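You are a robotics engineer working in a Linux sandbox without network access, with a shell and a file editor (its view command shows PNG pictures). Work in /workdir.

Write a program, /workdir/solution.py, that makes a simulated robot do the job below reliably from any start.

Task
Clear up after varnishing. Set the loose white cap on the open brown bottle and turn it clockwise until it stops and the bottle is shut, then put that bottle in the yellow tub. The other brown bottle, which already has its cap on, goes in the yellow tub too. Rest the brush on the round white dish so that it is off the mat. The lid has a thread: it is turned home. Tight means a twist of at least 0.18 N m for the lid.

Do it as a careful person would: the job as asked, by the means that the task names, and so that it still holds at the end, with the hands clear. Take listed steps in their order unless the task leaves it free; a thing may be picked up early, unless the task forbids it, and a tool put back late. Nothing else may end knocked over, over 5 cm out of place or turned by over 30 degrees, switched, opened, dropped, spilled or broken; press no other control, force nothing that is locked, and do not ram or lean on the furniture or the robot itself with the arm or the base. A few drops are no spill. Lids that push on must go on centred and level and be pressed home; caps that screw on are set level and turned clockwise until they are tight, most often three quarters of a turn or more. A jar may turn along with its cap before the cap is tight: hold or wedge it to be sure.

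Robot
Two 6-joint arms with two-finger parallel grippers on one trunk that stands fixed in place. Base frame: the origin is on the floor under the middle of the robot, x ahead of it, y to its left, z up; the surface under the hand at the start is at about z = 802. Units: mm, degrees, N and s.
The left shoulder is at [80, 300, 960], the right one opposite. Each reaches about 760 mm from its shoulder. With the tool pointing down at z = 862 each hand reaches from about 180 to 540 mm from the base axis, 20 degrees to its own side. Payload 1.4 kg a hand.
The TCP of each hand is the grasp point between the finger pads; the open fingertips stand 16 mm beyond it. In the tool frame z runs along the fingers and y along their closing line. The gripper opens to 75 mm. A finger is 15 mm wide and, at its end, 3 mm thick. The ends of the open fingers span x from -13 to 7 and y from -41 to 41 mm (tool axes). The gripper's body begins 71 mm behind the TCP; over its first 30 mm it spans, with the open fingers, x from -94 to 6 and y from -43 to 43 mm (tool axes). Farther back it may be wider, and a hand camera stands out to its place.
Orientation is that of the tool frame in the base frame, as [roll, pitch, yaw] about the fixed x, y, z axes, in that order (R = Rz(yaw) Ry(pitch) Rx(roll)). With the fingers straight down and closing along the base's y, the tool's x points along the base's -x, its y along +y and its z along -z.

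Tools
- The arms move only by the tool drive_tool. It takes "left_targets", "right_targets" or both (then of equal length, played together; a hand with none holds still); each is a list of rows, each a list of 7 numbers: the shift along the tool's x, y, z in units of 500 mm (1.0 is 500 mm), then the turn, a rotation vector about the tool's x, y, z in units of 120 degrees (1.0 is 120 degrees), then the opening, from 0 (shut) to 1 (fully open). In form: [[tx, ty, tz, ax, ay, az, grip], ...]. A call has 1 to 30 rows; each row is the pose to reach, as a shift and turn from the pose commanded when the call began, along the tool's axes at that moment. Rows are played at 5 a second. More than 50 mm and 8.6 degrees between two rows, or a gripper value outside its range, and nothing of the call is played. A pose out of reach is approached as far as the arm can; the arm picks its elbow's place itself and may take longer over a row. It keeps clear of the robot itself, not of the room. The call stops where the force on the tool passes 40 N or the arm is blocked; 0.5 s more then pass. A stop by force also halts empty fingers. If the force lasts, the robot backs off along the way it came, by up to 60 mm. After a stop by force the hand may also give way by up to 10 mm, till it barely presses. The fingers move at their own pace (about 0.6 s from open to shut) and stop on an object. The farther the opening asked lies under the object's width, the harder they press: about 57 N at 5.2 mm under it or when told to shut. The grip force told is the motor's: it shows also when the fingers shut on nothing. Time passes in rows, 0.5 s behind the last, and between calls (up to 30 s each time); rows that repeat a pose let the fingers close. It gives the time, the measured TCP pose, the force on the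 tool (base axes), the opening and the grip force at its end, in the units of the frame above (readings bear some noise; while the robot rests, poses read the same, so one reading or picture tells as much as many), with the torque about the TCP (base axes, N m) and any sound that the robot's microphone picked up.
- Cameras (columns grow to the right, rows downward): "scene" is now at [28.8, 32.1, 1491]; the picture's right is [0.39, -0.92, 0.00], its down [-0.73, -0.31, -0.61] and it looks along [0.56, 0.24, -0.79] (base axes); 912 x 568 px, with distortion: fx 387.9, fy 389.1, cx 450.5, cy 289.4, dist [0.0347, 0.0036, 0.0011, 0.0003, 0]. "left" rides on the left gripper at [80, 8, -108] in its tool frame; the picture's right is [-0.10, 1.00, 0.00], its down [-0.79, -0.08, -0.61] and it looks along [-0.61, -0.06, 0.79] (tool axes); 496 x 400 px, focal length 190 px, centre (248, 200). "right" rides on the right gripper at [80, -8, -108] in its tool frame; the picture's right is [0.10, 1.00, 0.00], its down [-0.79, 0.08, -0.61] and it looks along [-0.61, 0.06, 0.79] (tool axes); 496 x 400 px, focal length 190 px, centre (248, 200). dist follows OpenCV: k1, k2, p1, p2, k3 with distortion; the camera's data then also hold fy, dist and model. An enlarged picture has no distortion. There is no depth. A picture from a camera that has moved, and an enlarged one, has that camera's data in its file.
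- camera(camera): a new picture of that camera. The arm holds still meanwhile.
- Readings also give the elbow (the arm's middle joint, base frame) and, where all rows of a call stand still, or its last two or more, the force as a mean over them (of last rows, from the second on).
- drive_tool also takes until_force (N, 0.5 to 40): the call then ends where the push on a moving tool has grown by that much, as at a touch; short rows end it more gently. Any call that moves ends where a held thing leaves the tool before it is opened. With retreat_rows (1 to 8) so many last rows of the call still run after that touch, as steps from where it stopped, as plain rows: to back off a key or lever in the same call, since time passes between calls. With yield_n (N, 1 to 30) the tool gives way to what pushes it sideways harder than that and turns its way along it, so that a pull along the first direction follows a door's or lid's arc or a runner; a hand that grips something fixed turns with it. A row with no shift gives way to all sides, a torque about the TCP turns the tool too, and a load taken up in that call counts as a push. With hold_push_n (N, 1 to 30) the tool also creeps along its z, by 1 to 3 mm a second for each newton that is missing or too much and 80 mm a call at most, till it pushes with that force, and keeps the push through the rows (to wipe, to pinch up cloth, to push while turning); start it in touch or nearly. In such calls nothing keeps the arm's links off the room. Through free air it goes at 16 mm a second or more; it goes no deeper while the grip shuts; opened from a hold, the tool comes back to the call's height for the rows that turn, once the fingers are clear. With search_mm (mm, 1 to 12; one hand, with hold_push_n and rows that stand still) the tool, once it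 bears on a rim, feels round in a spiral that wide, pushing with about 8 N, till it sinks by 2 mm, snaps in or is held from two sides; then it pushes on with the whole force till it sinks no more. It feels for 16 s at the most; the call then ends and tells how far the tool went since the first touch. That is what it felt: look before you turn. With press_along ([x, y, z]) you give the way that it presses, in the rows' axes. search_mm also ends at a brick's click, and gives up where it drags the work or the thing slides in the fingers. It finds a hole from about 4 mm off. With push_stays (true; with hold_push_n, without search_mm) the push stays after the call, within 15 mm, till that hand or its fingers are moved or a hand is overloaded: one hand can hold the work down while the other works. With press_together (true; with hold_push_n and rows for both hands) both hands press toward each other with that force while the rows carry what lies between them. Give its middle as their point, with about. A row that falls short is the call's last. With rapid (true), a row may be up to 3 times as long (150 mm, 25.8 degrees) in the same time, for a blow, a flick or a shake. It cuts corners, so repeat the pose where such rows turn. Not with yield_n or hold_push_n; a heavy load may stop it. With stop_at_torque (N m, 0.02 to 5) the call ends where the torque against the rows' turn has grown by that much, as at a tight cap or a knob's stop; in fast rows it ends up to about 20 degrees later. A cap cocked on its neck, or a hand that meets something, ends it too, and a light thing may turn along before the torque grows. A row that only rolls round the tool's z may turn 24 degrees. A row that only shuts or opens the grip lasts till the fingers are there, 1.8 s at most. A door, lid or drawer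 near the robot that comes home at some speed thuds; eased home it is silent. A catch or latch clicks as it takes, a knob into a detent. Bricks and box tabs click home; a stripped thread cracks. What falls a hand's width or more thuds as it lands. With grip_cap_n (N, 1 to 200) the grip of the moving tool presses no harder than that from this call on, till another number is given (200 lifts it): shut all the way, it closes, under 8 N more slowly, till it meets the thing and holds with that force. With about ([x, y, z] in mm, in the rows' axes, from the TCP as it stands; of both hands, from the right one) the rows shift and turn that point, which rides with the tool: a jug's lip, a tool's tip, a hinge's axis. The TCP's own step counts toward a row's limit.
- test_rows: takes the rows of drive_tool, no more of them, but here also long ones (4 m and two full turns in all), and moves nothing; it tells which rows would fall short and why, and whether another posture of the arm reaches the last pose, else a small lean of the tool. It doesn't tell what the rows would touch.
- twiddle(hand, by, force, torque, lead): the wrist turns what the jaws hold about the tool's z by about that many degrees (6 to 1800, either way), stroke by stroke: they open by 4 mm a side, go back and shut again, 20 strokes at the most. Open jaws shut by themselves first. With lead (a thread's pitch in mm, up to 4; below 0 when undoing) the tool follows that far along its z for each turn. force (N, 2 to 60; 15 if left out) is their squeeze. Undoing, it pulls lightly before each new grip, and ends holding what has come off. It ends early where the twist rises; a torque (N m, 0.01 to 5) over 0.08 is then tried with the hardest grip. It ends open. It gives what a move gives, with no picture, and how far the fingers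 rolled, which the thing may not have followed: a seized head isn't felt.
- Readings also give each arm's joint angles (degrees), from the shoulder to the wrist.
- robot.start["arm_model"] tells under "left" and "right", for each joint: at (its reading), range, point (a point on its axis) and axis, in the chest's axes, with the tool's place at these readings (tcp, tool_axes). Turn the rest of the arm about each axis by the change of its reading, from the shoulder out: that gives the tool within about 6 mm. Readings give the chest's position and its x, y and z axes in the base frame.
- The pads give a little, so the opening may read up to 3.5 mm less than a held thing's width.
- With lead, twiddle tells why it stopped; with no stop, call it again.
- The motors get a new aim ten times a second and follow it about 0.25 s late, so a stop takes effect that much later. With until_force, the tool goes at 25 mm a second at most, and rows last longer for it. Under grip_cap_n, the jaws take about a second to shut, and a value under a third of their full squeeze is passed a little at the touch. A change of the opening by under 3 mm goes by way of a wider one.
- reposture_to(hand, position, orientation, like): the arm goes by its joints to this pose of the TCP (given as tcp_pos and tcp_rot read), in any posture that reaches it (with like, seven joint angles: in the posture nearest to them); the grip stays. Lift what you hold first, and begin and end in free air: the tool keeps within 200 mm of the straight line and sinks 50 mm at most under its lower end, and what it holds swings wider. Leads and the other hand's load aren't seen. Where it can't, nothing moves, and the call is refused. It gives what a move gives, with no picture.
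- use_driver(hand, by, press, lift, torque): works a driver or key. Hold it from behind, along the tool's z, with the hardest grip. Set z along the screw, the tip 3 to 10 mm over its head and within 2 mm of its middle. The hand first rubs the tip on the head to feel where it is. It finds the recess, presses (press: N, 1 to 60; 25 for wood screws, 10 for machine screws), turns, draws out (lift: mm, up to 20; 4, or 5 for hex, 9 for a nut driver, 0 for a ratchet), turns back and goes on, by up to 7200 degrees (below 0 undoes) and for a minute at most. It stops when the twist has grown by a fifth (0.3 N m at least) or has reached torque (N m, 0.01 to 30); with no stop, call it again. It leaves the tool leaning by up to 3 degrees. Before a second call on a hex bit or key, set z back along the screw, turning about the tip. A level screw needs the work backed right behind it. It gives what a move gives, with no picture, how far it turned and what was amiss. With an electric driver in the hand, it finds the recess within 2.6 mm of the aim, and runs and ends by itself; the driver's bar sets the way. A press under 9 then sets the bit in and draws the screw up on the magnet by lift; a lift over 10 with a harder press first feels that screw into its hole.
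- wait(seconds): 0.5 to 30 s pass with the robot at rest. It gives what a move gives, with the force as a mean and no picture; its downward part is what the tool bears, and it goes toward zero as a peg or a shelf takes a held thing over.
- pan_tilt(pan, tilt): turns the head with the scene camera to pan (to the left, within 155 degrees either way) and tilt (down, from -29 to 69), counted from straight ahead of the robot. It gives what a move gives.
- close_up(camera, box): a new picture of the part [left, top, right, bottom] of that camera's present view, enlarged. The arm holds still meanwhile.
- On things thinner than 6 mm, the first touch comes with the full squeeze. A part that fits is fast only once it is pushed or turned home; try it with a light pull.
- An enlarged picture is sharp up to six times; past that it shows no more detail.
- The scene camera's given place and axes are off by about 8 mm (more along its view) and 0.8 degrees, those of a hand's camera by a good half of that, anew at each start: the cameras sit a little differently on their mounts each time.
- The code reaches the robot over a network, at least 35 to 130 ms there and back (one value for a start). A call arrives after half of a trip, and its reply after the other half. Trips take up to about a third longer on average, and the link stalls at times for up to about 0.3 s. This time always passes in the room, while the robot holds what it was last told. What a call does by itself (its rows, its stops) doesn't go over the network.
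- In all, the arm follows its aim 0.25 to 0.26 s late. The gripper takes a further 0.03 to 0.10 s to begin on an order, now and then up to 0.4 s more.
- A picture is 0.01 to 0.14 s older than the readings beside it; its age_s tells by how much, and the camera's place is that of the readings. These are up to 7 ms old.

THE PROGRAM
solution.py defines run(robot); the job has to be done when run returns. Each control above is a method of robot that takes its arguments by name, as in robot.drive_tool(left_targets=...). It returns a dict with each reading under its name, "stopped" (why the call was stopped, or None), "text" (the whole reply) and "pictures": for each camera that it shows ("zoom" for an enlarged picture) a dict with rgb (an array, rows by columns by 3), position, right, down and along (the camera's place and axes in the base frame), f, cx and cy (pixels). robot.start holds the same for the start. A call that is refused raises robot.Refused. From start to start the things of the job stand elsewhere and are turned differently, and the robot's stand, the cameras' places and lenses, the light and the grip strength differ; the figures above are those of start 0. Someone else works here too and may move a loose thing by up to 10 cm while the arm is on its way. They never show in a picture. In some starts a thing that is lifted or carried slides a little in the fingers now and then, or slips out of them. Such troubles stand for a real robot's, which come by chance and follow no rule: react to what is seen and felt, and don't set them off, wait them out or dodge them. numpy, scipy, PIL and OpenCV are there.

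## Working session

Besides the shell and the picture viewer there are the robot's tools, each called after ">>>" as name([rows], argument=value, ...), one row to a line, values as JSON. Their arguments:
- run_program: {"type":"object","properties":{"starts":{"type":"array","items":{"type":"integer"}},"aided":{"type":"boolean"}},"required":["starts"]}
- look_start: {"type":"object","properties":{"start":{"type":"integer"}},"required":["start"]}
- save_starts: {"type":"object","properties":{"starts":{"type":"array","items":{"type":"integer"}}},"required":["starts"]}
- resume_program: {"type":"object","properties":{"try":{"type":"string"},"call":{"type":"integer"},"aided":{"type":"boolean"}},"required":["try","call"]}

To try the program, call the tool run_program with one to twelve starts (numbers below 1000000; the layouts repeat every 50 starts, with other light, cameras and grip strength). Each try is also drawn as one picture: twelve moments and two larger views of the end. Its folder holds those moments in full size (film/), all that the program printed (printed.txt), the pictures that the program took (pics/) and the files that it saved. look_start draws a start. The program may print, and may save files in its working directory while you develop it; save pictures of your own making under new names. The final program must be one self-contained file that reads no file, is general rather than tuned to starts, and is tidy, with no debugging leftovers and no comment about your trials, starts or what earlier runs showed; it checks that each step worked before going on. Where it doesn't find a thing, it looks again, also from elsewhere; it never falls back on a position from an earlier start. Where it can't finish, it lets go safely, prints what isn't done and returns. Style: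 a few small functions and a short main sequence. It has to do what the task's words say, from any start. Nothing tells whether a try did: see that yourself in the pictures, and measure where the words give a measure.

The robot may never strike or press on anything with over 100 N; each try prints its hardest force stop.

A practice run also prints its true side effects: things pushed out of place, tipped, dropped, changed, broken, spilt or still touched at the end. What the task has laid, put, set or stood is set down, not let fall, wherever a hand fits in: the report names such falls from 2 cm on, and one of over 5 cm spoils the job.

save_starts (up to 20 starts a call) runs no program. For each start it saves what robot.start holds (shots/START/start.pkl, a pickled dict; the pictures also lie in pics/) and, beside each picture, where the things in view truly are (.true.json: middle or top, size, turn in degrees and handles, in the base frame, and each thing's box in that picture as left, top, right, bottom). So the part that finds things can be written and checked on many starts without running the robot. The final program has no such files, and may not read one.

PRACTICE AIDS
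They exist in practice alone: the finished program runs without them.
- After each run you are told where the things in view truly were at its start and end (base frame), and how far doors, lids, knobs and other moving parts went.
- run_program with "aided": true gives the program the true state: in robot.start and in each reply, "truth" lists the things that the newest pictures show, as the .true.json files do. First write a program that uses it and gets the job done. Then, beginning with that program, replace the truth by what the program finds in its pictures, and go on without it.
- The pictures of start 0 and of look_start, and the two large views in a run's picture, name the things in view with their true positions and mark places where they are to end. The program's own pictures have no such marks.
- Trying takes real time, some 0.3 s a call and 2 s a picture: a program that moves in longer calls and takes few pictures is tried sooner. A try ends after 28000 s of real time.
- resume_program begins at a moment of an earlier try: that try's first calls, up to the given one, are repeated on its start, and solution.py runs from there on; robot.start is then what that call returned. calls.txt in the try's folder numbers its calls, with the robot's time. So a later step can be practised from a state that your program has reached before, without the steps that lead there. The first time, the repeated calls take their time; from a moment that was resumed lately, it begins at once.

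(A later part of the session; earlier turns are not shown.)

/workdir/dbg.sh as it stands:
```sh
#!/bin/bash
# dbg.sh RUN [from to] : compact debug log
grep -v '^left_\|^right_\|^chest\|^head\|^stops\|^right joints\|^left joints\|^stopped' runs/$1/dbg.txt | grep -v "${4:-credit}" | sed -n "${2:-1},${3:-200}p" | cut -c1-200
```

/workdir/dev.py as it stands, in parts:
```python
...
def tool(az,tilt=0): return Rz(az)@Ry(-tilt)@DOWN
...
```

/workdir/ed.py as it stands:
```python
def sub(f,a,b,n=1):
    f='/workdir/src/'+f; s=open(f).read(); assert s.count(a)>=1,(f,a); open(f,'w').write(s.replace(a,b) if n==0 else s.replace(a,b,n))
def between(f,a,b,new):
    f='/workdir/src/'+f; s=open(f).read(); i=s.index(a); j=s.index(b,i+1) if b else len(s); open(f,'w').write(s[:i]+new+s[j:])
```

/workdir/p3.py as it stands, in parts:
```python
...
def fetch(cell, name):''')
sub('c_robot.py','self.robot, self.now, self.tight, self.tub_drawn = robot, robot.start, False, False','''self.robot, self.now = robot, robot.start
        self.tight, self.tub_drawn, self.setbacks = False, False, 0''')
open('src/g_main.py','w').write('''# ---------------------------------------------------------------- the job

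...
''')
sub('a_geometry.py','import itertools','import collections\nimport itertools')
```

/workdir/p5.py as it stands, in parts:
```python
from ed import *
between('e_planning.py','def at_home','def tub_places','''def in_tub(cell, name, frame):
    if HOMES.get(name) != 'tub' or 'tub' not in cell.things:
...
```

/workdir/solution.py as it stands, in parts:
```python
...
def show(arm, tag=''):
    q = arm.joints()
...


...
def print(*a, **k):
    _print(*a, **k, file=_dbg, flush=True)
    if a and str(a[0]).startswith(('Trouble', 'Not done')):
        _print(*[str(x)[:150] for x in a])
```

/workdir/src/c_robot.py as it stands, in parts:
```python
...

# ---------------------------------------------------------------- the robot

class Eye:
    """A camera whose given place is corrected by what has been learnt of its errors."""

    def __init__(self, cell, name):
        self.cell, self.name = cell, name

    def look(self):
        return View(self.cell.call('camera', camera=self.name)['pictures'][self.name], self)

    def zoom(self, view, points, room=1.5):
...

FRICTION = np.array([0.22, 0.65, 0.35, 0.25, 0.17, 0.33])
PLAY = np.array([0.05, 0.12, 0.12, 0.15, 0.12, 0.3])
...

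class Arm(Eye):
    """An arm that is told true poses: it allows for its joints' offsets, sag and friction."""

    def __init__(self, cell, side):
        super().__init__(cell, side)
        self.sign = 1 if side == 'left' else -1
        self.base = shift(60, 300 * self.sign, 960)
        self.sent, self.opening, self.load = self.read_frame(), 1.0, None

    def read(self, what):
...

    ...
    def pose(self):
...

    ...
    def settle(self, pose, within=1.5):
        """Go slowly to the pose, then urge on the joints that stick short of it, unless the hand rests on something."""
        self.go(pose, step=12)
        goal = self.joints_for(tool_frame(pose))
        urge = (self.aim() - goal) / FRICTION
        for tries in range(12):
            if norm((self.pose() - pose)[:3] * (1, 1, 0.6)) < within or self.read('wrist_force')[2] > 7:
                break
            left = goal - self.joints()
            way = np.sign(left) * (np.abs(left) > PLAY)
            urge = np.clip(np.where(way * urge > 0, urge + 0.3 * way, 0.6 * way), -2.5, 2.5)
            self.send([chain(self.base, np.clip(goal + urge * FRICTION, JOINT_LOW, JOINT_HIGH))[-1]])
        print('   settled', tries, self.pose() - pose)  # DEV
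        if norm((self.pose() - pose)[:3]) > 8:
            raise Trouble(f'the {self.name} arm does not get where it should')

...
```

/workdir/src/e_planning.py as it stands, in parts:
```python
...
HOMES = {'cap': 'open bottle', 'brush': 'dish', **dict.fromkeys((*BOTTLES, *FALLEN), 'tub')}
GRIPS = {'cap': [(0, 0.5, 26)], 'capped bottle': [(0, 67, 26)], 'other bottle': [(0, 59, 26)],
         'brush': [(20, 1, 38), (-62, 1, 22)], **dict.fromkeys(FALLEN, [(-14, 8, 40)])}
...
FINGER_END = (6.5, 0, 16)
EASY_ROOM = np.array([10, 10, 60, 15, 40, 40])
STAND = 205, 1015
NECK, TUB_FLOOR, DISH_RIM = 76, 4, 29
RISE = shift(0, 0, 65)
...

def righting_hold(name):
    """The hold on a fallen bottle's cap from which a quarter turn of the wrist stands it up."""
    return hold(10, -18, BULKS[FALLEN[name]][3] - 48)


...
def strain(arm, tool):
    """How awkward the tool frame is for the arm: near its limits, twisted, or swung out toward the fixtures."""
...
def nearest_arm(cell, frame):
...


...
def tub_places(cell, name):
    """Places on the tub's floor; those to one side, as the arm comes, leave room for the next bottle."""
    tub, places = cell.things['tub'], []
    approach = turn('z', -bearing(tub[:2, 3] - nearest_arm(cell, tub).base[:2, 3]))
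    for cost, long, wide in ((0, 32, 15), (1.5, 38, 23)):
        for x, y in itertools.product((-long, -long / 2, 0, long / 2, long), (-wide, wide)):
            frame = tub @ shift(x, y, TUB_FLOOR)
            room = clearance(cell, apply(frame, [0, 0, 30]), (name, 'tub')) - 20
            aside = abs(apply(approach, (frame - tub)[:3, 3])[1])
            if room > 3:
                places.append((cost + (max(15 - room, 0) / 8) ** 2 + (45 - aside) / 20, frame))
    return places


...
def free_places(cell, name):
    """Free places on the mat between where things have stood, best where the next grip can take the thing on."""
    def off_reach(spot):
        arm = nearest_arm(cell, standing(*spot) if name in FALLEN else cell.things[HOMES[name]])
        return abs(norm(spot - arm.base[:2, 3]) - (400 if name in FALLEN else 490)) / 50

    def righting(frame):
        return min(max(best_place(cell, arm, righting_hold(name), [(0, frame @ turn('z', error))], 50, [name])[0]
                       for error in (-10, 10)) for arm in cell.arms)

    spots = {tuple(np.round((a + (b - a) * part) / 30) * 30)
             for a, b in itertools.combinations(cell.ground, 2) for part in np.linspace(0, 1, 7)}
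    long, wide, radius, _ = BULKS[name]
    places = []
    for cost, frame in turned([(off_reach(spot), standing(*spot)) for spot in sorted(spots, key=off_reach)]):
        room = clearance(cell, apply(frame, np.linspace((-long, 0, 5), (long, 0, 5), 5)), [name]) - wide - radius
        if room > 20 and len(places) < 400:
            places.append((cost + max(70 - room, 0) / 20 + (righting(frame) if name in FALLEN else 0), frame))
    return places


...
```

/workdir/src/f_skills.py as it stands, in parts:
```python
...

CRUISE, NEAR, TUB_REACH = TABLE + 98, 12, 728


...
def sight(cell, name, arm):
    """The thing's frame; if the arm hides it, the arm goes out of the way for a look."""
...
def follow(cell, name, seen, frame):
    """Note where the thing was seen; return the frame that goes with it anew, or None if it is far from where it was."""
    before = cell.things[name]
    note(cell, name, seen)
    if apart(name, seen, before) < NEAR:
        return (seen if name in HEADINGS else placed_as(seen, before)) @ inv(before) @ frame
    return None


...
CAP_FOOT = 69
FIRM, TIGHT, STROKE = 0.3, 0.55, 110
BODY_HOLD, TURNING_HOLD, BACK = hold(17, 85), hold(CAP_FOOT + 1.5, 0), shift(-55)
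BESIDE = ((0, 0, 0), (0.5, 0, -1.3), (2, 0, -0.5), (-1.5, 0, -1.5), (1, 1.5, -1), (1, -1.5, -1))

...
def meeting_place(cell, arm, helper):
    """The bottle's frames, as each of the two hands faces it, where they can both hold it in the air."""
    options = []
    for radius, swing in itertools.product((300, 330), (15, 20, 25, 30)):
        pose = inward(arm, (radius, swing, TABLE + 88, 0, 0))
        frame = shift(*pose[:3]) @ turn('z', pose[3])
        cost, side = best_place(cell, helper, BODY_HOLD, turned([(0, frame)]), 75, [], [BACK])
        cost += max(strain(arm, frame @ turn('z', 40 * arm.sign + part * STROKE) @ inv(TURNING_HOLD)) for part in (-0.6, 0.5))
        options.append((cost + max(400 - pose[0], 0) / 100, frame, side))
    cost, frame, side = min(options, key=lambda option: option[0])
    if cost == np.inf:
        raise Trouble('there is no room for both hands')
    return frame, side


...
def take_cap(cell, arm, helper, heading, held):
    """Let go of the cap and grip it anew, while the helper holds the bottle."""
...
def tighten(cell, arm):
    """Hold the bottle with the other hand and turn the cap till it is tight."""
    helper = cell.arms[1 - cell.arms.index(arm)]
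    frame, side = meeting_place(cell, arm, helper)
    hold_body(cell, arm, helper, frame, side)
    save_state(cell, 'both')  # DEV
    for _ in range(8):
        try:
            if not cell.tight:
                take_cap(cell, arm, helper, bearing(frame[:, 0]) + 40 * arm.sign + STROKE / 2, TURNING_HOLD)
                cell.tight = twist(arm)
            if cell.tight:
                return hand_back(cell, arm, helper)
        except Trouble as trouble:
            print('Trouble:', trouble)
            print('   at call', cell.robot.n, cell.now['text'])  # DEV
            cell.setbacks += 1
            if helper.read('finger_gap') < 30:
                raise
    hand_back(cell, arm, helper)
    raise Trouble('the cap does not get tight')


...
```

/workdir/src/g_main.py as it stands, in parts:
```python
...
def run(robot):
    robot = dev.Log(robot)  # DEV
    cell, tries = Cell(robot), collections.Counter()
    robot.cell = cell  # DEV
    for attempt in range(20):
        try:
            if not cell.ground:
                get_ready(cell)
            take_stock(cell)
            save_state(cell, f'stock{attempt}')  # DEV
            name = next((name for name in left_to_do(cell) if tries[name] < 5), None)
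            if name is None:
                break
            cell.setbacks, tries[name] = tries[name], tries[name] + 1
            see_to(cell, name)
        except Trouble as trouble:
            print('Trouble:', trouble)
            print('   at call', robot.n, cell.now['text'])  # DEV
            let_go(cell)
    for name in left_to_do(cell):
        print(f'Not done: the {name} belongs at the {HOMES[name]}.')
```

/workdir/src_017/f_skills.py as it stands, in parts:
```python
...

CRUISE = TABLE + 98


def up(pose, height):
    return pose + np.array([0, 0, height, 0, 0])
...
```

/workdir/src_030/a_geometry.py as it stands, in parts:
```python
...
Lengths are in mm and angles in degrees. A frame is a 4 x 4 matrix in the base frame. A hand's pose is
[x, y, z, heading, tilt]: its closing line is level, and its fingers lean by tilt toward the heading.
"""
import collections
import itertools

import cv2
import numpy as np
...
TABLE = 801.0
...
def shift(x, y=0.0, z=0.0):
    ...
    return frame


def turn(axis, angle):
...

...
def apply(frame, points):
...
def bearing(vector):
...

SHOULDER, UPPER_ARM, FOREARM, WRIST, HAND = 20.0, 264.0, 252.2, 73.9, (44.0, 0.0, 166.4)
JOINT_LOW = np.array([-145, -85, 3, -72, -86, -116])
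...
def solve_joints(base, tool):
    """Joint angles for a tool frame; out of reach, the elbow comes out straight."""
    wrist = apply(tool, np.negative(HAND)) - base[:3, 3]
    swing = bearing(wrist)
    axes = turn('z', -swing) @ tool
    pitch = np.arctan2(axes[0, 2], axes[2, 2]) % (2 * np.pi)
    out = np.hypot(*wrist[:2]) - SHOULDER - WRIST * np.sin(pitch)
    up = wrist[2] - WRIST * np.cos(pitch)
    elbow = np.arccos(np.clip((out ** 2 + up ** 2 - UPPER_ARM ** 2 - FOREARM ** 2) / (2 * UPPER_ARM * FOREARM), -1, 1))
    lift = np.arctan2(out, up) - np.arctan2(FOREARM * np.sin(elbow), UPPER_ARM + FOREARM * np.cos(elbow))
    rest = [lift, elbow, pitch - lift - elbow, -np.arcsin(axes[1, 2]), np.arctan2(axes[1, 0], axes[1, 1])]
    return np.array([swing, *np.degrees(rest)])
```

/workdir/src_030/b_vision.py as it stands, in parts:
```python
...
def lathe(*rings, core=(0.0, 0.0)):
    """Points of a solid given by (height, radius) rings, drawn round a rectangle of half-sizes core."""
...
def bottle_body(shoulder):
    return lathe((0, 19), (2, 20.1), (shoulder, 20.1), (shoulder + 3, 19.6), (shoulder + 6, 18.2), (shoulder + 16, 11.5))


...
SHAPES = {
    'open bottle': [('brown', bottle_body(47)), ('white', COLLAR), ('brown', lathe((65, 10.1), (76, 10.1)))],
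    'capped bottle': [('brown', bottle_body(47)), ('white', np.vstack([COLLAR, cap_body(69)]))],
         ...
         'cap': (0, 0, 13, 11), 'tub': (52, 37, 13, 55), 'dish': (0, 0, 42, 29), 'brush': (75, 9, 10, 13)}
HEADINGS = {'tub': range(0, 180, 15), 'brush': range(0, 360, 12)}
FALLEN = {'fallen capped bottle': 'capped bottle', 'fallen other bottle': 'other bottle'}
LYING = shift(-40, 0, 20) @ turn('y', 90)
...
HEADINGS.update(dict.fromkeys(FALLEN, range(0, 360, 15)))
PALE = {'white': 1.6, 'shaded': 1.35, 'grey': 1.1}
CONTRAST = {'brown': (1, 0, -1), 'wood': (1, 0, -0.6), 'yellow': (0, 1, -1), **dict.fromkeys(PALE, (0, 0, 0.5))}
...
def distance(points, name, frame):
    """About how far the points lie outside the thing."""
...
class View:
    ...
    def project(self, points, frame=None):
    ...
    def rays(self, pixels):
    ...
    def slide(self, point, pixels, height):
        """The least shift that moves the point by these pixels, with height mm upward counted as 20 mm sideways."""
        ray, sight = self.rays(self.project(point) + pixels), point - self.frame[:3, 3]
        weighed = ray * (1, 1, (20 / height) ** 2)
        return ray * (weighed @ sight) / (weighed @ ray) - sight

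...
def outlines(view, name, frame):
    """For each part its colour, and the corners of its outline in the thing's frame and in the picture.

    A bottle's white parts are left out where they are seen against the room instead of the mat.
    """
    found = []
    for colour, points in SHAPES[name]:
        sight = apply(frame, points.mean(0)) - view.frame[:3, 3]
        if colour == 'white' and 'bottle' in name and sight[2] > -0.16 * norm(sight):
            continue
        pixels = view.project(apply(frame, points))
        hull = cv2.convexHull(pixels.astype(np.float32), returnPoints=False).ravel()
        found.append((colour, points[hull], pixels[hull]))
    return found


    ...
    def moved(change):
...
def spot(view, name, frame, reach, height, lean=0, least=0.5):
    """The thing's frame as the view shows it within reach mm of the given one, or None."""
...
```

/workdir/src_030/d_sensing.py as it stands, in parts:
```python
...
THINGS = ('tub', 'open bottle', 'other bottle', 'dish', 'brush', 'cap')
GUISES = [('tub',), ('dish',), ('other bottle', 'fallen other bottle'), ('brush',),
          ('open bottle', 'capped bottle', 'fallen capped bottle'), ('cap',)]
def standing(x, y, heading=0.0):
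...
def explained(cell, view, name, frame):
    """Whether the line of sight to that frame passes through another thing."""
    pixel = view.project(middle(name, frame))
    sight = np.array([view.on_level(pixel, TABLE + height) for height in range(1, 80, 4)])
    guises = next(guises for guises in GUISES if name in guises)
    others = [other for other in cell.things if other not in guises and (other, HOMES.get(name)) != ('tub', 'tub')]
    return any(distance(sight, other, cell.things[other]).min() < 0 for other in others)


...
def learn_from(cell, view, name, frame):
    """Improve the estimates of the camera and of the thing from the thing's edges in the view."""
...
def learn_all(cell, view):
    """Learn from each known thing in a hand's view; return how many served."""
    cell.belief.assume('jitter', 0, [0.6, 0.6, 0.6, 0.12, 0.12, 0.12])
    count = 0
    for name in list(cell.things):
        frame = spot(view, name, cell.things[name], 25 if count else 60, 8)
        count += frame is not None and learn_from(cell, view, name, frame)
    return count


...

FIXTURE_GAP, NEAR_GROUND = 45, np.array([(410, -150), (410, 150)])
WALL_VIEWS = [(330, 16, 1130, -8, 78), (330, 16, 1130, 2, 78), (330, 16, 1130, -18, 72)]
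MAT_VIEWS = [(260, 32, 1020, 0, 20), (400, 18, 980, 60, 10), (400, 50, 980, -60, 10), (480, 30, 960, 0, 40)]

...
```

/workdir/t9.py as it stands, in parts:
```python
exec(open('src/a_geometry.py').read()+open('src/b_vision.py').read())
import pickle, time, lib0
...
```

```bash
cd /workdir && cp -r src src_036 && python3 - <<'E'
from ed import *
# ---- geometry
sub('a_geometry.py','''[x, y, z, heading, tilt]: its closing line is level, and its fingers lean by tilt toward the heading.
"""''','''[x, y, z, heading, tilt]: its closing line is level, and its fingers lean by tilt toward the heading.
A thing's frame has its origin under its middle; "held" is that frame as seen from the tool.

The main sequence is at the end. It first learns the errors of the arms and cameras from the things on the mat.
Before each step it looks at all things anew, and it repeats a step till the pictures show it done.
"""''')
sub('a_geometry.py','''SHOULDER, UPPER_ARM''','''SHOULDER, UPPER_ARM''')
# ---- vision: constants first
s=open('src/b_vision.py').read()
s=s.replace('''BULKS = {'open bottle\'''','''# Each thing's bulk: the half-sizes of a rectangle, the radius drawn round it, and the height.
BULKS = {'open bottle\'''')
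s=s.replace('''HEADINGS = {'tub': range(0, 180, 15), 'brush': range(0, 360, 12)}
''','''# The headings to try for the things that are not round.
HEADINGS = {'tub': range(0, 180, 15), 'brush': range(0, 360, 12)}
''')
s=s.replace('''PALE = {''','''# How much brighter than the mat the pale colours are, and the mix of channels in which each colour's edges show.
PALE = {''')
open('src/b_vision.py','w').write(s)
# ---- robot
between('c_robot.py','FRICTION = np.array','class Arm(Eye)','')
sub('c_robot.py','''# ---------------------------------------------------------------- the robot

''','''# ---------------------------------------------------------------- the robot

# For each joint: how far it trails its aim, the least move that it follows, and its stiffness in N m per degree.
FRICTION = np.array([0.22, 0.65, 0.35, 0.25, 0.17, 0.33])
PLAY = np.array([0.05, 0.12, 0.12, 0.15, 0.12, 0.3])
STIFFNESS = np.radians([80, 80, 80, 10, 10, 10])
SAG = np.array([0.0, 0.5, 0.8])
HAND_CAMERA = shift(80, 0, -108)


''')
sub('c_robot.py','for tries in range(12):','for _ in range(12):')
sub('c_robot.py',"print('   settled', tries, self.pose() - pose)","print('   settled', _, self.pose() - pose)")
sub('g_main.py','for attempt in range(20):','for _ in range(20):')
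sub('g_main.py',"f'stock{attempt}'","f'stock{_}'")
E
cat > final.sh <<'E'
#!/bin/bash
cd /workdir && ./build.sh >/dev/null && grep -v '# DEV$' solution.py > s.tmp && mv s.tmp solution.py && python3 lint.py solution.py
E
cat > lint.py <<'E'
import ast,sys,builtins,collections
src=open(sys.argv[1]).read(); t=ast.parse(src)
lines=src.split('\n')
print(len(lines),'lines;',sum(isinstance(n,ast.FunctionDef) for n in ast.walk(t)),'functions; longest',max((n.end_lineno-n.lineno+1,n.name) for n in ast.walk(t) if isinstance(n,ast.FunctionDef)))
for i,l in enumerate(lines,1):
    if len(l)>120: print('long',i,len(l),l.strip()[:60])
    if 'DEV' in l: print('dev',i)
loads=collections.Counter(n.id for n in ast.walk(t) if isinstance(n,ast.Name) and isinstance(n.ctx,ast.Load))
attrs=collections.Counter(n.attr for n in ast.walk(t) if isinstance(n,ast.Attribute) and isinstance(n.ctx,ast.Load))
top=set()
for n in t.body:
    if isinstance(n,(ast.FunctionDef,ast.ClassDef)): top.add(n.name)
    elif isinstance(n,ast.Assign): top|={m.id for x in n.targets for m in ast.walk(x) if isinstance(m,ast.Name)}
    elif isinstance(n,(ast.Import,ast.ImportFrom)): top|={(a.asname or a.name) for a in n.names}
print('unused top',[k for k in top if not loads[k] and k!='run'])
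for c in t.body:
    if isinstance(c,ast.ClassDef):
        print(*[f'unused method {f.name}\n' for f in c.body if isinstance(f,ast.FunctionDef) and not attrs[f.name] and not f.name.startswith('__')],end='')
funcs=[n for n in t.body if isinstance(n,ast.FunctionDef)]+[f for c in t.body if isinstance(c,ast.ClassDef) for f in c.body if isinstance(f,ast.FunctionDef)]
for f in funcs:
    st={n.id for n in ast.walk(f) if isinstance(n,ast.Name) and isinstance(n.ctx,ast.Store)}|{a.arg for a in ast.walk(f) if isinstance(a,ast.arg)}|{n.name for n in ast.walk(f) if isinstance(n,(ast.FunctionDef,ast.ExceptHandler)) and n is not f and n.name}
    ld={n.id for n in ast.walk(f) if isinstance(n,ast.Name) and isinstance(n.ctx,ast.Load)}
    for k in st-ld-{'_','self'}: print('unused local',f.name,k)
    for k in ld-st-top-set(dir(builtins)): print('UNDEFINED',f.name,k)
    for k in st&top: print('shadows',f.name,k)
E
chmod +x final.sh; ./final.sh
```

```text
1500 lines; 162 functions; longest (29, 'find_edges')
long 121 121 return lathe((0, 19), (2, 20.1), (shoulder, 20.1), (shoulder
long 1132 121 """Note where the thing was seen; return the frame that goes
long 1344 126 cost += max(strain(arm, frame @ turn('z', 40 * arm.sign + pa
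unused top ['learn_all']
shadows solve_joints up
shadows outlines sight
shadows explained sight
shadows tub_places approach
shadows free_places spot
shadows slide sight
```

```bash
cd /workdir && grep -n "# DEV" src/*.py | cut -c1-190
```

```text
src/c_robot.py:148:            print('   RESYNC', astray, reply['text'])  # DEV
src/c_robot.py:188:        print('   settled', _, self.pose() - pose)  # DEV
src/d_sensing.py:53:        print(f'      {view.eye.name} {name} credit {credit} score {score:.2f} z {frame[2, 3] - hint[2, 3]:.1f}', hint[:2, 3])  # DEV
src/d_sensing.py:188:        print('   no fingertips')  # DEV
src/d_sensing.py:192:        print('learned', arm.name, learn_all(cell, view))  # DEV
src/d_sensing.py:211:            print(cell.belief[arm.name])  # DEV
src/d_sensing.py:215:        print('right limit', cell.right_limit)  # DEV
src/d_sensing.py:239:        print(f'   stock {name} moved {apart(name, frame, cell.things.get(name, frame)):.1f}', frame[:3, 3])  # DEV
src/d_sensing.py:255:    print('   unseen', wanted)  # DEV
src/f_skills.py:32:    if found: print(f'   {found[1].eye.name} sees {name} at', found[2][:3, 3], 'was', cell.things[name][:3, 3])  # DEV
src/f_skills.py:73:            if found: print(f'   low: {eye.name} sees {name} at', found[2][:3, 3], 'was', cell.things[name][:3, 3])  # DEV
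src/f_skills.py:100:            show(arm, 'at ' + name)  # DEV
src/f_skills.py:103:            show(arm, 'lifted')  # DEV
src/f_skills.py:126:    show(arm, 'set')  # DEV
src/f_skills.py:175:    print('   pull', pull, 'gap', gap)  # DEV
src/f_skills.py:203:    print('   load', name, None if seen is None else (as_change(inv(arm.frame() @ held) @ seen), quality(close, shape, seen)))  # DEV
src/f_skills.py:215:    print(f'   slid {slid:.2f}')  # DEV
src/f_skills.py:221:    print('   aim: bottle', (bottle - cell.things['open bottle'])[:3, 3])  # DEV
src/f_skills.py:237:    print('   level', (inv(rim) @ arm.frame() @ arm.load[1])[:3, 3])  # DEV
src/f_skills.py:239:    print('   levelled', (inv(rim) @ arm.frame() @ arm.load[1])[:3, 3])  # DEV
src/f_skills.py:252:            print('   hook', offset, (inv(goal) @ arm.frame() @ arm.load[1])[:3, 3])  # DEV
src/f_skills.py:254:        print('   hook failed', offset, (inv(goal) @ arm.frame() @ arm.load[1])[:3, 3])  # DEV
src/f_skills.py:263:    show(arm, 'pressed')  # DEV
src/f_skills.py:265:    show(arm, 'turned')  # DEV
src/f_skills.py:272:    show(arm, 'hanging')  # DEV
src/f_skills.py:304:    show(helper, 'helper')  # DEV
src/f_skills.py:316:    print('   take', None if seen is None else as_change(inv(bottle) @ seen))  # DEV
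src/f_skills.py:332:        print(f'{angle:.0f}:{torques[-1]:.2f}', end=' ')  # DEV
src/f_skills.py:356:    save_state(cell, 'both')  # DEV
src/f_skills.py:366:            print('   at call', cell.robot.n, cell.now['text'])  # DEV
src/f_skills.py:379:        save_state(cell, 'over')  # DEV
src/f_skills.py:381:    save_state(cell, 'hanging')  # DEV
src/g_main.py:45:    robot = dev.Log(robot)  # DEV
src/g_main.py:47:    robot.cell = cell  # DEV
src/g_main.py:53:            save_state(cell, f'stock{_}')  # DEV
src/g_main.py:61:            print('   at call', robot.n, cell.now['text'])  # DEV
```

```bash
cd /workdir && python3 - <<'E'
from ed import *
sub('d_sensing.py',"""        print('learned', arm.name, learn_all(cell, view))  # DEV
""","""        learn_all(cell, view)
""")
sub('d_sensing.py','''"""Learn from each known thing in a hand's view; return how many served."""''','''"""Learn from each known thing in a hand's view; once one has served, the others are sought close by."""''')
sub('d_sensing.py','''    count = 0
    for name in list(cell.things):
        frame = spot(view, name, cell.things[name], 25 if count else 60, 8)
        count += frame is not None and learn_from(cell, view, name, frame)
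    return count
''','''    reach = 60
    for name in list(cell.things):
        frame = spot(view, name, cell.things[name], reach, 8)
        if frame is not None and learn_from(cell, view, name, frame):
            reach = 25
''')
sub('b_vision.py','''    return lathe((0, 19), (2, 20.1), (shoulder, 20.1), (shoulder + 3, 19.6), (shoulder + 6, 18.2), (shoulder + 16, 11.5))
''','''    slope = (0, 20.1), (3, 19.6), (6, 18.2), (16, 11.5)
    return lathe((0, 19), (2, 20.1), *[(shoulder + height, radius) for height, radius in slope])
''')
sub('f_skills.py','''"""Note where the thing was seen; return the frame that goes with it anew, or None if it is far from where it was."""''',
 '''"""Note where the thing was seen; return the frame that goes with it anew, or None if it has been moved."""''')
sub('f_skills.py','''        cost += max(strain(arm, frame @ turn('z', 40 * arm.sign + part * STROKE) @ inv(TURNING_HOLD)) for part in (-0.6, 0.5))
''','''        ends = [frame @ turn('z', MID_STROKE * arm.sign + part * STROKE) for part in (-0.6, 0.5)]
        cost += max(strain(arm, end @ inv(TURNING_HOLD)) for end in ends)
''')
sub('f_skills.py','''take_cap(cell, arm, helper, bearing(frame[:, 0]) + 40 * arm.sign + STROKE / 2, TURNING_HOLD)''',
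 '''take_cap(cell, arm, helper, bearing(frame[:, 0]) + MID_STROKE * arm.sign + STROKE / 2, TURNING_HOLD)''')
sub('f_skills.py','''FIRM, TIGHT, STROKE = 0.3, 0.55, 110
''','''STROKE, MID_STROKE = 110, 40
# Twists in N m, well over the 0.18 asked for, since the readings also hold the wrist's friction.
FIRM, TIGHT = 0.3, 0.55
''')
sub('f_skills.py','''BESIDE = (''','''# Where to suppose the bottle's rim, against where it is seen, as long as the cap won't go over it.
BESIDE = (''')
sub('a_geometry.py','''    up = wrist[2] - WRIST * np.cos(pitch)
    elbow = np.arccos(np.clip((out ** 2 + up ** 2 - UPPER_ARM ** 2 - FOREARM ** 2) / (2 * UPPER_ARM * FOREARM), -1, 1))
    lift = np.arctan2(out, up)''','''    high = wrist[2] - WRIST * np.cos(pitch)
    cosine = (out ** 2 + high ** 2 - UPPER_ARM ** 2 - FOREARM ** 2) / (2 * UPPER_ARM * FOREARM)
    elbow = np.arccos(np.clip(cosine, -1, 1))
    lift = np.arctan2(out, high)''')
sub('b_vision.py','''        sight = apply(frame, points.mean(0)) - view.frame[:3, 3]
        if colour == 'white' and 'bottle' in name and sight[2] > -0.16 * norm(sight):''','''        ray = apply(frame, points.mean(0)) - view.frame[:3, 3]
        if colour == 'white' and 'bottle' in name and ray[2] > -0.16 * norm(ray):''')
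sub('b_vision.py','''        ray, sight = self.rays(self.project(point) + pixels), point - self.frame[:3, 3]
        weighed = ray * (1, 1, (20 / height) ** 2)
        return ray * (weighed @ sight) / (weighed @ ray) - sight''','''        ray, away = self.rays(self.project(point) + pixels), point - self.frame[:3, 3]
        weighed = ray * (1, 1, (20 / height) ** 2)
        return ray * (weighed @ away) / (weighed @ ray) - away''')
sub('d_sensing.py','''    sight = np.array([view.on_level''','''    line = np.array([view.on_level''')
sub('d_sensing.py','any(distance(sight, other','any(distance(line, other')
sub('e_planning.py',"    approach = turn('z', -bearing(tub","    facing = turn('z', -bearing(tub")
sub('e_planning.py',"abs(apply(approach, ","abs(apply(facing, ")
between('e_planning.py','    def off_reach(spot):','    def righting','''    def off_reach(site):
        arm = nearest_arm(cell, standing(*site) if name in FALLEN else cell.things[HOMES[name]])
        return abs(norm(site - arm.base[:2, 3]) - (400 if name in FALLEN else 490)) / 50

''')
sub('e_planning.py','    spots = {tuple','    sites = {tuple')
sub('e_planning.py',"[(off_reach(spot), standing(*spot)) for spot in sorted(spots, key=off_reach)]","[(off_reach(site), standing(*site)) for site in sorted(sites, key=off_reach)]")
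# comments on constants
sub('d_sensing.py','''GUISES = [''','''# The states in which each thing may be found.
GUISES = [''')
sub('d_sensing.py','''FIXTURE_GAP, NEAR_GROUND = 45, np.array([(410, -150), (410, 150)])
''','''FIXTURE_GAP, NEAR_GROUND = 45, np.array([(410, -150), (410, 150)])
# Poses about the shoulder from which a hand's camera sees its fingertips against the wall, and the mat.
''')
sub('e_planning.py','''GRIPS = {''','''# Where each thing may be gripped: how far along it, how high the fingers end, and its width there.
GRIPS = {''')
sub('e_planning.py','''EASY_ROOM = np.array([10, 10, 60, 15, 40, 40])
STAND = 205, 1015
''','''# How far each joint likes to stay from its limits; the front and the top of the robot's own stand.
EASY_ROOM = np.array([10, 10, 60, 15, 40, 40])
STAND = 205, 1015
''')
sub('f_skills.py','''CRUISE, NEAR, TUB_REACH = TABLE + 98, 12, 728
''','''CRUISE = TABLE + 98
# A thing seen within NEAR of where it was has not been moved; a tub within TUB_REACH of a shoulder takes both bottles.
NEAR, TUB_REACH = 12, 728
''')
E
./final.sh; ./build.sh exp/head.py
```

```text
1513 lines; 162 functions; longest (29, 'find_edges')
unused top []
1589 solution.py
```

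>>> run_program(starts=[100,101,102,103,104,105,106,107,108,109,110,111], aided=true)

```text
start 100: the program ran to its end; ended at 419 s after 245 calls; force stops 0; side effects: none; picture: runs/037_start100/film.png
truly, at the start (base frame, mm): varnish bottle middle [390.0, 131.0, 839.0], turned 77.0 degrees; yellow parts tub middle [634.0, 196.0, 829.0], turned 53.0 degrees; varnish bottle middle [410.0, 244.0, 835.0], turned -90.0 degrees; glue brush middle [384.0, 379.0, 808.0], turned 50.0 degrees; glue dish middle [592.0, 465.0, 816.0], turned 127.0 degrees; lid middle [410.0, 244.0, 867.0], turned -90.0 degrees; lid middle [530.0, 4.0, 807.0], turned -90.0 degrees; taped riser block middle [602.0, 662.0, 881.0], turned -90.0 degrees
truly, at the end (base frame, mm): varnish bottle middle [600.0, 177.0, 843.0], turned 38.0 degrees; yellow parts tub middle [633.0, 198.0, 829.0], turned 54.0 degrees; varnish bottle middle [630.0, 239.0, 839.0], turned -156.0 degrees; glue brush middle [580.0, 451.0, 835.0], turned 41.0 degrees; glue dish middle [592.0, 465.0, 816.0], turned 127.0 degrees; long spacer block middle [570.0, -436.0, 825.0], turned -90.0 degrees

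start 101: the program ran to its end; ended at 525 s after 313 calls; force stops 0; side effects: none; picture: runs/037_start101/film.png
truly, at the start (base frame, mm): varnish bottle middle [527.0, -55.0, 839.0], turned 125.0 degrees; yellow parts tub middle [789.0, 136.0, 829.0], turned -114.0 degrees; varnish bottle middle [550.0, 30.0, 835.0], turned -90.0 degrees; glue brush middle [476.0, 218.0, 808.0], turned 56.0 degrees; glue dish middle [681.0, 307.0, 816.0], turned 152.0 degrees; long spacer block middle [620.0, -486.0, 825.0], turned -90.0 degrees; lid middle [670.0, -210.0, 807.0], turned -90.0 degrees; lid middle [550.0, 30.0, 867.0], turned -90.0 degrees; taped riser block middle [652.0, 612.0, 881.0], turned -90.0 degrees
truly, at the end (base frame, mm): varnish bottle middle [741.0, 116.0, 843.0], turned 86.0 degrees; yellow parts tub middle [775.0, 140.0, 829.0], turned -120.0 degrees; varnish bottle middle [771.0, 175.0, 839.0], turned -74.0 degrees; glue brush middle [667.0, 303.0, 835.0], turned 14.0 degrees; glue dish middle [681.0, 307.0, 816.0], turned 152.0 degrees

start 102: the program ran to its end; ended at 422 s after 276 calls; force stops 0; side effects: none; picture: runs/037_start102/film.png
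truly, at the start (base frame, mm): varnish bottle middle [457.0, -110.0, 839.0], turned -72.0 degrees; yellow parts tub middle [728.0, 36.0, 829.0], turned 86.0 degrees; varnish bottle middle [460.0, 86.0, 835.0], turned -90.0 degrees; glue brush middle [437.0, 229.0, 808.0], turned -69.0 degrees; glue dish middle [624.0, 237.0, 816.0], turned -108.0 degrees; lid middle [460.0, 86.0, 867.0], turned -90.0 degrees; lid middle [580.0, -154.0, 807.0], turned -90.0 degrees; long spacer block middle [620.0, -486.0, 825.0], turned -90.0 degrees; taped riser block middle [652.0, 612.0, 881.0], turned -90.0 degrees
truly, at the end (base frame, mm): varnish bottle middle [707.0, 4.0, 843.0], turned -80.0 degrees; yellow parts tub middle [728.0, 36.0, 829.0], turned 86.0 degrees; varnish bottle middle [710.0, 68.0, 839.0], turned -121.0 degrees; glue brush middle [614.0, 235.0, 835.0], turned -1.0 degrees; glue dish middle [624.0, 237.0, 816.0], turned -108.0 degrees

start 103: the program ran to its end; ended at 397 s after 246 calls; force stops 0; side effects: none; picture: runs/037_start103/film.png
truly, at the start (base frame, mm): varnish bottle middle [485.0, -122.0, 839.0], turned 95.0 degrees; yellow parts tub middle [703.0, 24.0, 829.0], turned -68.0 degrees; varnish bottle middle [491.0, -20.0, 835.0], turned -90.0 degrees; glue brush middle [503.0, 110.0, 808.0], turned 120.0 degrees; glue dish middle [714.0, 217.0, 816.0], turned -67.0 degrees; lid middle [611.0, -260.0, 807.0], turned -90.0 degrees; lid middle [491.0, -20.0, 867.0], turned -90.0 degrees; long spacer block middle [720.0, -536.0, 825.0], turned -90.0 degrees; taped riser block middle [752.0, 562.0, 881.0], turned -90.0 degrees
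truly, at the end (base frame, mm): varnish bottle middle [701.0, -14.0, 843.0], turned 94.0 degrees; yellow parts tub middle [703.0, 24.0, 829.0], turned -68.0 degrees; varnish bottle middle [705.0, 58.0, 839.0], turned -82.0 degrees; glue brush middle [720.0, 220.0, 836.0], turned 180.0 degrees; glue dish middle [714.0, 217.0, 816.0], turned -67.0 degrees

start 104: the program ran to its end; ended at 410 s after 242 calls; force stops 0; side effects: none; picture: runs/037_start104/film.png
truly, at the start (base frame, mm): varnish bottle middle [450.0, 44.0, 839.0], turned 18.0 degrees; yellow parts tub middle [588.0, 73.0, 829.0], turned 171.0 degrees; varnish bottle middle [410.0, 116.0, 835.0], turned -90.0 degrees; glue brush middle [342.0, 218.0, 808.0], turned -97.0 degrees; glue dish middle [660.0, 297.0, 816.0], turned 70.0 degrees; lid middle [410.0, 116.0, 867.0], turned -90.0 degrees; lid middle [530.0, -124.0, 807.0], turned -90.0 degrees; long spacer block middle [570.0, -486.0, 825.0], turned -90.0 degrees; taped riser block middle [602.0, 612.0, 881.0], turned -90.0 degrees; short stop block middle [585.0, 688.0, 980.0], turned -110.0 degrees
truly, at the end (base frame, mm): varnish bottle middle [548.0, 59.0, 843.0], turned 11.0 degrees; yellow parts tub middle [588.0, 73.0, 829.0], turned 171.0 degrees; varnish bottle middle [619.0, 86.0, 839.0], turned -68.0 degrees; glue brush middle [652.0, 298.0, 836.0], turned 0.0 degrees; glue dish middle [660.0, 297.0, 816.0], turned 70.0 degrees; long spacer block middle [570.0, -486.0, 825.0], turned -90.0 degrees

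start 105: the program ran to its end; ended at 412 s after 255 calls; force stops 0; side effects: none; picture: runs/037_start105/film.png
truly, at the start (base frame, mm): varnish bottle middle [326.0, -129.0, 839.0], turned -63.0 degrees; yellow parts tub middle [523.0, 69.0, 829.0], turned -88.0 degrees; varnish bottle middle [352.0, 30.0, 835.0], turned -90.0 degrees; glue brush middle [376.0, 226.0, 808.0], turned -137.0 degrees; glue dish middle [576.0, 272.0, 816.0], turned -140.0 degrees; lid middle [472.0, -210.0, 807.0], turned -90.0 degrees; long spacer block middle [570.0, -486.0, 825.0], turned -90.0 degrees; lid middle [352.0, 30.0, 867.0], turned -90.0 degrees; taped riser block middle [602.0, 612.0, 881.0], turned -90.0 degrees; short stop block middle [585.0, 688.0, 980.0], turned -110.0 degrees
truly, at the end (base frame, mm): varnish bottle middle [503.0, 32.0, 843.0], turned -55.0 degrees; yellow parts tub middle [523.0, 69.0, 829.0], turned -88.0 degrees; varnish bottle middle [530.0, 106.0, 839.0], turned -74.0 degrees; glue brush middle [593.0, 273.0, 835.0], turned -179.0 degrees; glue dish middle [576.0, 272.0, 816.0], turned -139.0 degrees; long spacer block middle [570.0, -486.0, 825.0], turned -90.0 degrees; lid middle [503.0, 32.0, 879.0], turned 53.0 degrees

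start 106: the program ran to its end; ended at 422 s after 263 calls; force stops 0; side effects: none; picture: runs/037_start106/film.png
truly, at the start (base frame, mm): varnish bottle middle [537.0, -171.0, 839.0], turned 17.0 degrees; yellow parts tub middle [639.0, -25.0, 829.0], turned 82.0 degrees; varnish bottle middle [460.0, -49.0, 835.0], turned -90.0 degrees; glue brush middle [491.0, 121.0, 808.0], turned -30.0 degrees; glue dish middle [649.0, 232.0, 816.0], turned 131.0 degrees; lid middle [580.0, -289.0, 807.0], turned -90.0 degrees; lid middle [460.0, -49.0, 867.0], turned -90.0 degrees; long spacer block middle [620.0, -486.0, 825.0], turned -90.0 degrees; taped riser block middle [652.0, 612.0, 881.0], turned -90.0 degrees
truly, at the end (base frame, mm): varnish bottle middle [645.0, -60.0, 843.0], turned -31.0 degrees; yellow parts tub middle [639.0, -25.0, 829.0], turned 82.0 degrees; varnish bottle middle [624.0, 11.0, 839.0], turned -68.0 degrees; glue brush middle [634.0, 234.0, 835.0], turned 0.0 degrees; glue dish middle [649.0, 232.0, 816.0], turned 131.0 degrees

start 107: the program ran to its end; ended at 443 s after 275 calls; force stops 0; side effects: none; picture: runs/037_start107/film.png
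truly, at the start (base frame, mm): varnish bottle middle [448.0, -33.0, 839.0], turned 72.0 degrees; yellow parts tub middle [657.0, 57.0, 829.0], turned 9.0 degrees; varnish bottle middle [449.0, 30.0, 835.0], turned -90.0 degrees; glue brush middle [355.0, 203.0, 808.0], turned -111.0 degrees; glue dish middle [697.0, 232.0, 816.0], turned -149.0 degrees; lid middle [569.0, -210.0, 807.0], turned -90.0 degrees; long spacer block middle [570.0, -486.0, 825.0], turned -90.0 degrees; lid middle [449.0, 30.0, 867.0], turned -90.0 degrees; taped riser block middle [602.0, 612.0, 881.0], turned -90.0 degrees; short stop block middle [585.0, 688.0, 980.0], turned -110.0 degrees
truly, at the end (base frame, mm): varnish bottle middle [623.0, 34.0, 843.0], turned 51.0 degrees; yellow parts tub middle [657.0, 57.0, 829.0], turned 8.0 degrees; varnish bottle middle [686.0, 75.0, 839.0], turned -53.0 degrees; glue brush middle [706.0, 232.0, 836.0], turned -179.0 degrees; glue dish middle [697.0, 232.0, 816.0], turned -149.0 degrees; long spacer block middle [570.0, -486.0, 825.0], turned -90.0 degrees

start 108: the program ran to its end; ended at 411 s after 260 calls; force stops 0; side effects: none; picture: runs/037_start108/film.png
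truly, at the start (base frame, mm): varnish bottle middle [457.0, -69.0, 839.0], turned 42.0 degrees; yellow parts tub middle [649.0, 39.0, 829.0], turned 148.0 degrees; varnish bottle middle [410.0, 114.0, 835.0], turned -90.0 degrees; glue brush middle [400.0, 346.0, 808.0], turned -84.0 degrees; glue dish middle [636.0, 366.0, 816.0], turned 121.0 degrees; lid middle [410.0, 114.0, 867.0], turned -90.0 degrees; lid middle [530.0, -126.0, 807.0], turned -90.0 degrees; long spacer block middle [570.0, -536.0, 825.0], turned -90.0 degrees; taped riser block middle [602.0, 562.0, 881.0], turned -90.0 degrees; short stop block middle [585.0, 638.0, 980.0], turned -110.0 degrees
truly, at the end (base frame, mm): varnish bottle middle [608.0, 40.0, 843.0], turned 46.0 degrees; yellow parts tub middle [649.0, 38.0, 829.0], turned 147.0 degrees; varnish bottle middle [664.0, -3.0, 839.0], turned -93.0 degrees; glue brush middle [643.0, 368.0, 836.0], turned -161.0 degrees; glue dish middle [636.0, 366.0, 816.0], turned 121.0 degrees; long spacer block middle [570.0, -536.0, 825.0], turned -90.0 degrees

start 109: the program ran to its end; ended at 1212 s after 752 calls; force stops 0; side effects: varnish/cap was dropped, not set down; picture: runs/037_start109/film.png
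truly, at the start (base frame, mm): varnish bottle middle [445.0, -148.0, 839.0], turned -42.0 degrees; yellow parts tub middle [673.0, -70.0, 829.0], turned 149.0 degrees; varnish bottle middle [479.0, -20.0, 835.0], turned -90.0 degrees; glue brush middle [419.0, 175.0, 808.0], turned -21.0 degrees; glue dish middle [618.0, 250.0, 816.0], turned 22.0 degrees; lid middle [599.0, -260.0, 807.0], turned -90.0 degrees; lid middle [479.0, -20.0, 867.0], turned -90.0 degrees; long spacer block middle [570.0, -536.0, 825.0], turned -90.0 degrees; taped riser block middle [602.0, 562.0, 881.0], turned -90.0 degrees; short stop block middle [585.0, 638.0, 980.0], turned -110.0 degrees
truly, at the end (base frame, mm): varnish bottle middle [470.0, -266.0, 821.0], turned 8.0 degrees; yellow parts tub middle [675.0, -70.0, 829.0], turned 150.0 degrees; varnish bottle middle [539.0, -179.0, 822.0], turned 76.0 degrees; glue brush middle [605.0, 250.0, 835.0], turned 0.0 degrees; glue dish middle [618.0, 250.0, 816.0], turned 22.0 degrees; lid middle [514.0, -160.0, 815.0], turned 76.0 degrees; lid middle [537.0, -211.0, 807.0], turned -75.0 degrees; long spacer block middle [570.0, -536.0, 825.0], turned -90.0 degrees
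Trouble: the open bottle is not to be seen
Trouble: the open bottle is not to be found
Trouble: the open bottle is not to be found
Trouble: the open bottle is not to be found
Trouble: the open bottle is not to be found
Trouble: the capped bottle is not to be found
Trouble: the capped bottle is not to be found
Trouble: the capped bottle is not to be found
Trouble: the capped bottle is not to be found
Trouble: the capped bottle is not to be found
Trouble: the right arm did not get there: stopped in row 11 (right hand): the held thing left the tool; the commanded pose is now the measured one
Trouble: no hand can get at the fallen other bottle
Trouble: no hand can get at the fallen other bottle
Trouble: no hand can get at the fallen other bottle
Trouble: no hand can get at the fallen other bottle
Not done: the cap belongs at the open bottle.
Not done: the capped bottle belongs at the tub.
Not done: the other bottle belongs at the tub.

start 110: the program ran to its end; ended at 402 s after 236 calls; force stops 0; side effects: none; picture: runs/037_start110/film.png
truly, at the start (base frame, mm): varnish bottle middle [442.0, -196.0, 839.0], turned -106.0 degrees; yellow parts tub middle [600.0, 37.0, 829.0], turned 74.0 degrees; varnish bottle middle [410.0, 25.0, 835.0], turned -90.0 degrees; glue brush middle [384.0, 201.0, 808.0], turned -1.0 degrees; glue dish middle [638.0, 200.0, 816.0], turned 171.0 degrees; lid middle [530.0, -215.0, 807.0], turned -90.0 degrees; lid middle [410.0, 25.0, 867.0], turned -90.0 degrees; long spacer block middle [570.0, -536.0, 825.0], turned -90.0 degrees; taped riser block middle [602.0, 562.0, 881.0], turned -90.0 degrees
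truly, at the end (base frame, mm): varnish bottle middle [570.0, 10.0, 843.0], turned -108.0 degrees; yellow parts tub middle [600.0, 37.0, 829.0], turned 74.0 degrees; varnish bottle middle [616.0, 66.0, 839.0], turned -49.0 degrees; glue brush middle [626.0, 203.0, 835.0], turned -14.0 degrees; glue dish middle [638.0, 200.0, 816.0], turned 171.0 degrees; long spacer block middle [570.0, -536.0, 825.0], turned -90.0 degrees

start 111: the program ran to its end; ended at 405 s after 248 calls; force stops 0; side effects: none; picture: runs/037_start111/film.png
truly, at the start (base frame, mm): varnish bottle middle [449.0, -213.0, 839.0], turned 173.0 degrees; yellow parts tub middle [714.0, -24.0, 829.0], turned -81.0 degrees; varnish bottle middle [510.0, 22.0, 835.0], turned -90.0 degrees; glue brush middle [470.0, 239.0, 808.0], turned 9.0 degrees; glue dish middle [621.0, 292.0, 816.0], turned 159.0 degrees; lid middle [630.0, -218.0, 807.0], turned -90.0 degrees; long spacer block middle [670.0, -386.0, 825.0], turned -90.0 degrees; lid middle [510.0, 22.0, 867.0], turned -90.0 degrees
truly, at the end (base frame, mm): varnish bottle middle [698.0, -60.0, 843.0], turned -168.0 degrees; yellow parts tub middle [714.0, -24.0, 829.0], turned -81.0 degrees; varnish bottle middle [692.0, 6.0, 839.0], turned -81.0 degrees; glue brush middle [602.0, 291.0, 835.0], turned 14.0 degrees; glue dish middle [621.0, 292.0, 816.0], turned 159.0 degrees
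```

```bash
cd /workdir; ./dbg.sh 037_start109 1 45 | cut -c1-170; python3 scan.py runs/037_start109 | grep -v SLID | cut -c1-220
```

```text
[-0.13  0.03 -0.54  0.54  0.45 -3.44  0.11 -0.04  0.17  0.51 -1.45  5.02 -0.45  0.08 -0.61]
[-0.73 -0.4   0.33  0.64 -1.08 -0.33  0.35  0.01  0.01  0.12  5.22  3.05 -0.02  0.49  0.15]
right limit -520.0
   stock tub moved 0.3 [671.24 -71.94 801.  ]
   stock dish moved 0.2 [617.65 248.34 801.  ]
   stock other bottle moved 0.1 [477.56 -21.42 800.99]
   stock brush moved 0.7 [417.71 173.51 800.99]
   stock open bottle moved 0.1 [ 443.22 -149.44  800.99]
   stock cap moved 0.2 [ 596.01 -261.52  801.  ]
   unseen []
STATE stock0 after call 47
   right sees cap at [ 597.53 -264.96  797.69] was [ 596.01 -261.52  801.  ]
   low: right sees cap at [ 597.08 -263.84  798.09] was [ 597.53 -264.96  797.69]
   settled 0 [-0.16  1.3   0.8   0.15  0.09]
at cap     t103.3 pose [ 593.3  -262.85  817.39    0.1    30.09] lag [ 0.    0.07  0.08 -0.16 -0.1   0.  ] F [-0.4  0.1  0.2] M [0.01 0.01 0.  ] gap 49.8  
lifted     t107.3 pose [ 593.11 -264.05  914.82    0.05   29.78] lag [ 0.05 -0.94 -0.54  0.43 -0.01  0.08] F [-0.3  0.  -2.1] M [ 0.   -0.08  0.02] gap 24.6  
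Trouble: the open bottle is not to be seen
   at call 65 clock: 116.4
   settled 1 [-1.05 -0.74 -0.64  0.05 -0.27]
set        t131.4 pose [ 532.68 -211.98  817.37   15.1    29.13] lag [-0.02  1.   -0.07  0.54 -0.01 -0.07] F [-2.  -0.3  2.7] M [-0.04 -0.02 -0.02] gap 24.6  
   stock tub moved 0.1 [671.27 -71.95 801.01]
   stock dish moved 0.0 [617.64 248.33 801.  ]
   stock other bottle moved 0.0 [477.56 -21.44 800.98]
   stock brush moved 0.2 [417.51 173.49 800.99]
   stock cap moved 0.8 [ 535.34 -210.73  801.  ]
   unseen [('open bottle', 'capped bottle', 'fallen capped bottle')]
STATE stock1 after call 114
Trouble: the open bottle is not to be found
   at call 114 clock: 203.2
   stock tub moved 0.0 [671.28 -71.96 801.01]
   stock dish moved 0.0 [617.65 248.34 800.99]
   stock other bottle moved 0.0 [477.59 -21.44 800.96]
   stock brush moved 0.4 [417.86 173.47 800.98]
   unseen [('open bottle', 'capped bottle', 'fallen capped bottle')]
STATE stock2 after call 153
Trouble: the open bottle is not to be found
   at call 153 clock: 265.2
   stock tub moved 0.0 [671.27 -71.96 801.02]
   stock dish moved 0.0 [617.66 248.32 800.99]
   stock other bottle moved 0.0 [477.6  -21.44 800.94]
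   stock brush moved 0.4 [417.73 173.05 800.98]
   unseen [('open bottle', 'capped bottle', 'fallen capped bottle')]
STATE stock3 after call 193
Trouble: the open bottle is not to be found
   at call 193 clock: 327.9
runs/037_start109
  49->50 t97.0 drive_tool open moved 122 [445.0, -148.0, 839.0]->[470.0, -266.0, 821.0] yaw -42.0->8.0 tilt 90; right hand was 129 off, now right 151 off at [ 591. -262.  911.] 
  480->481 t783.1 drive_tool shut moved 170 [480.0, -20.0, 836.0]->[539.0, -179.0, 822.0] yaw -90.0->76.0 tilt 103; right hand was 38 off, now right 222 off at [475. -25. 969.] stopped in row 11 (right hand): the held th
```

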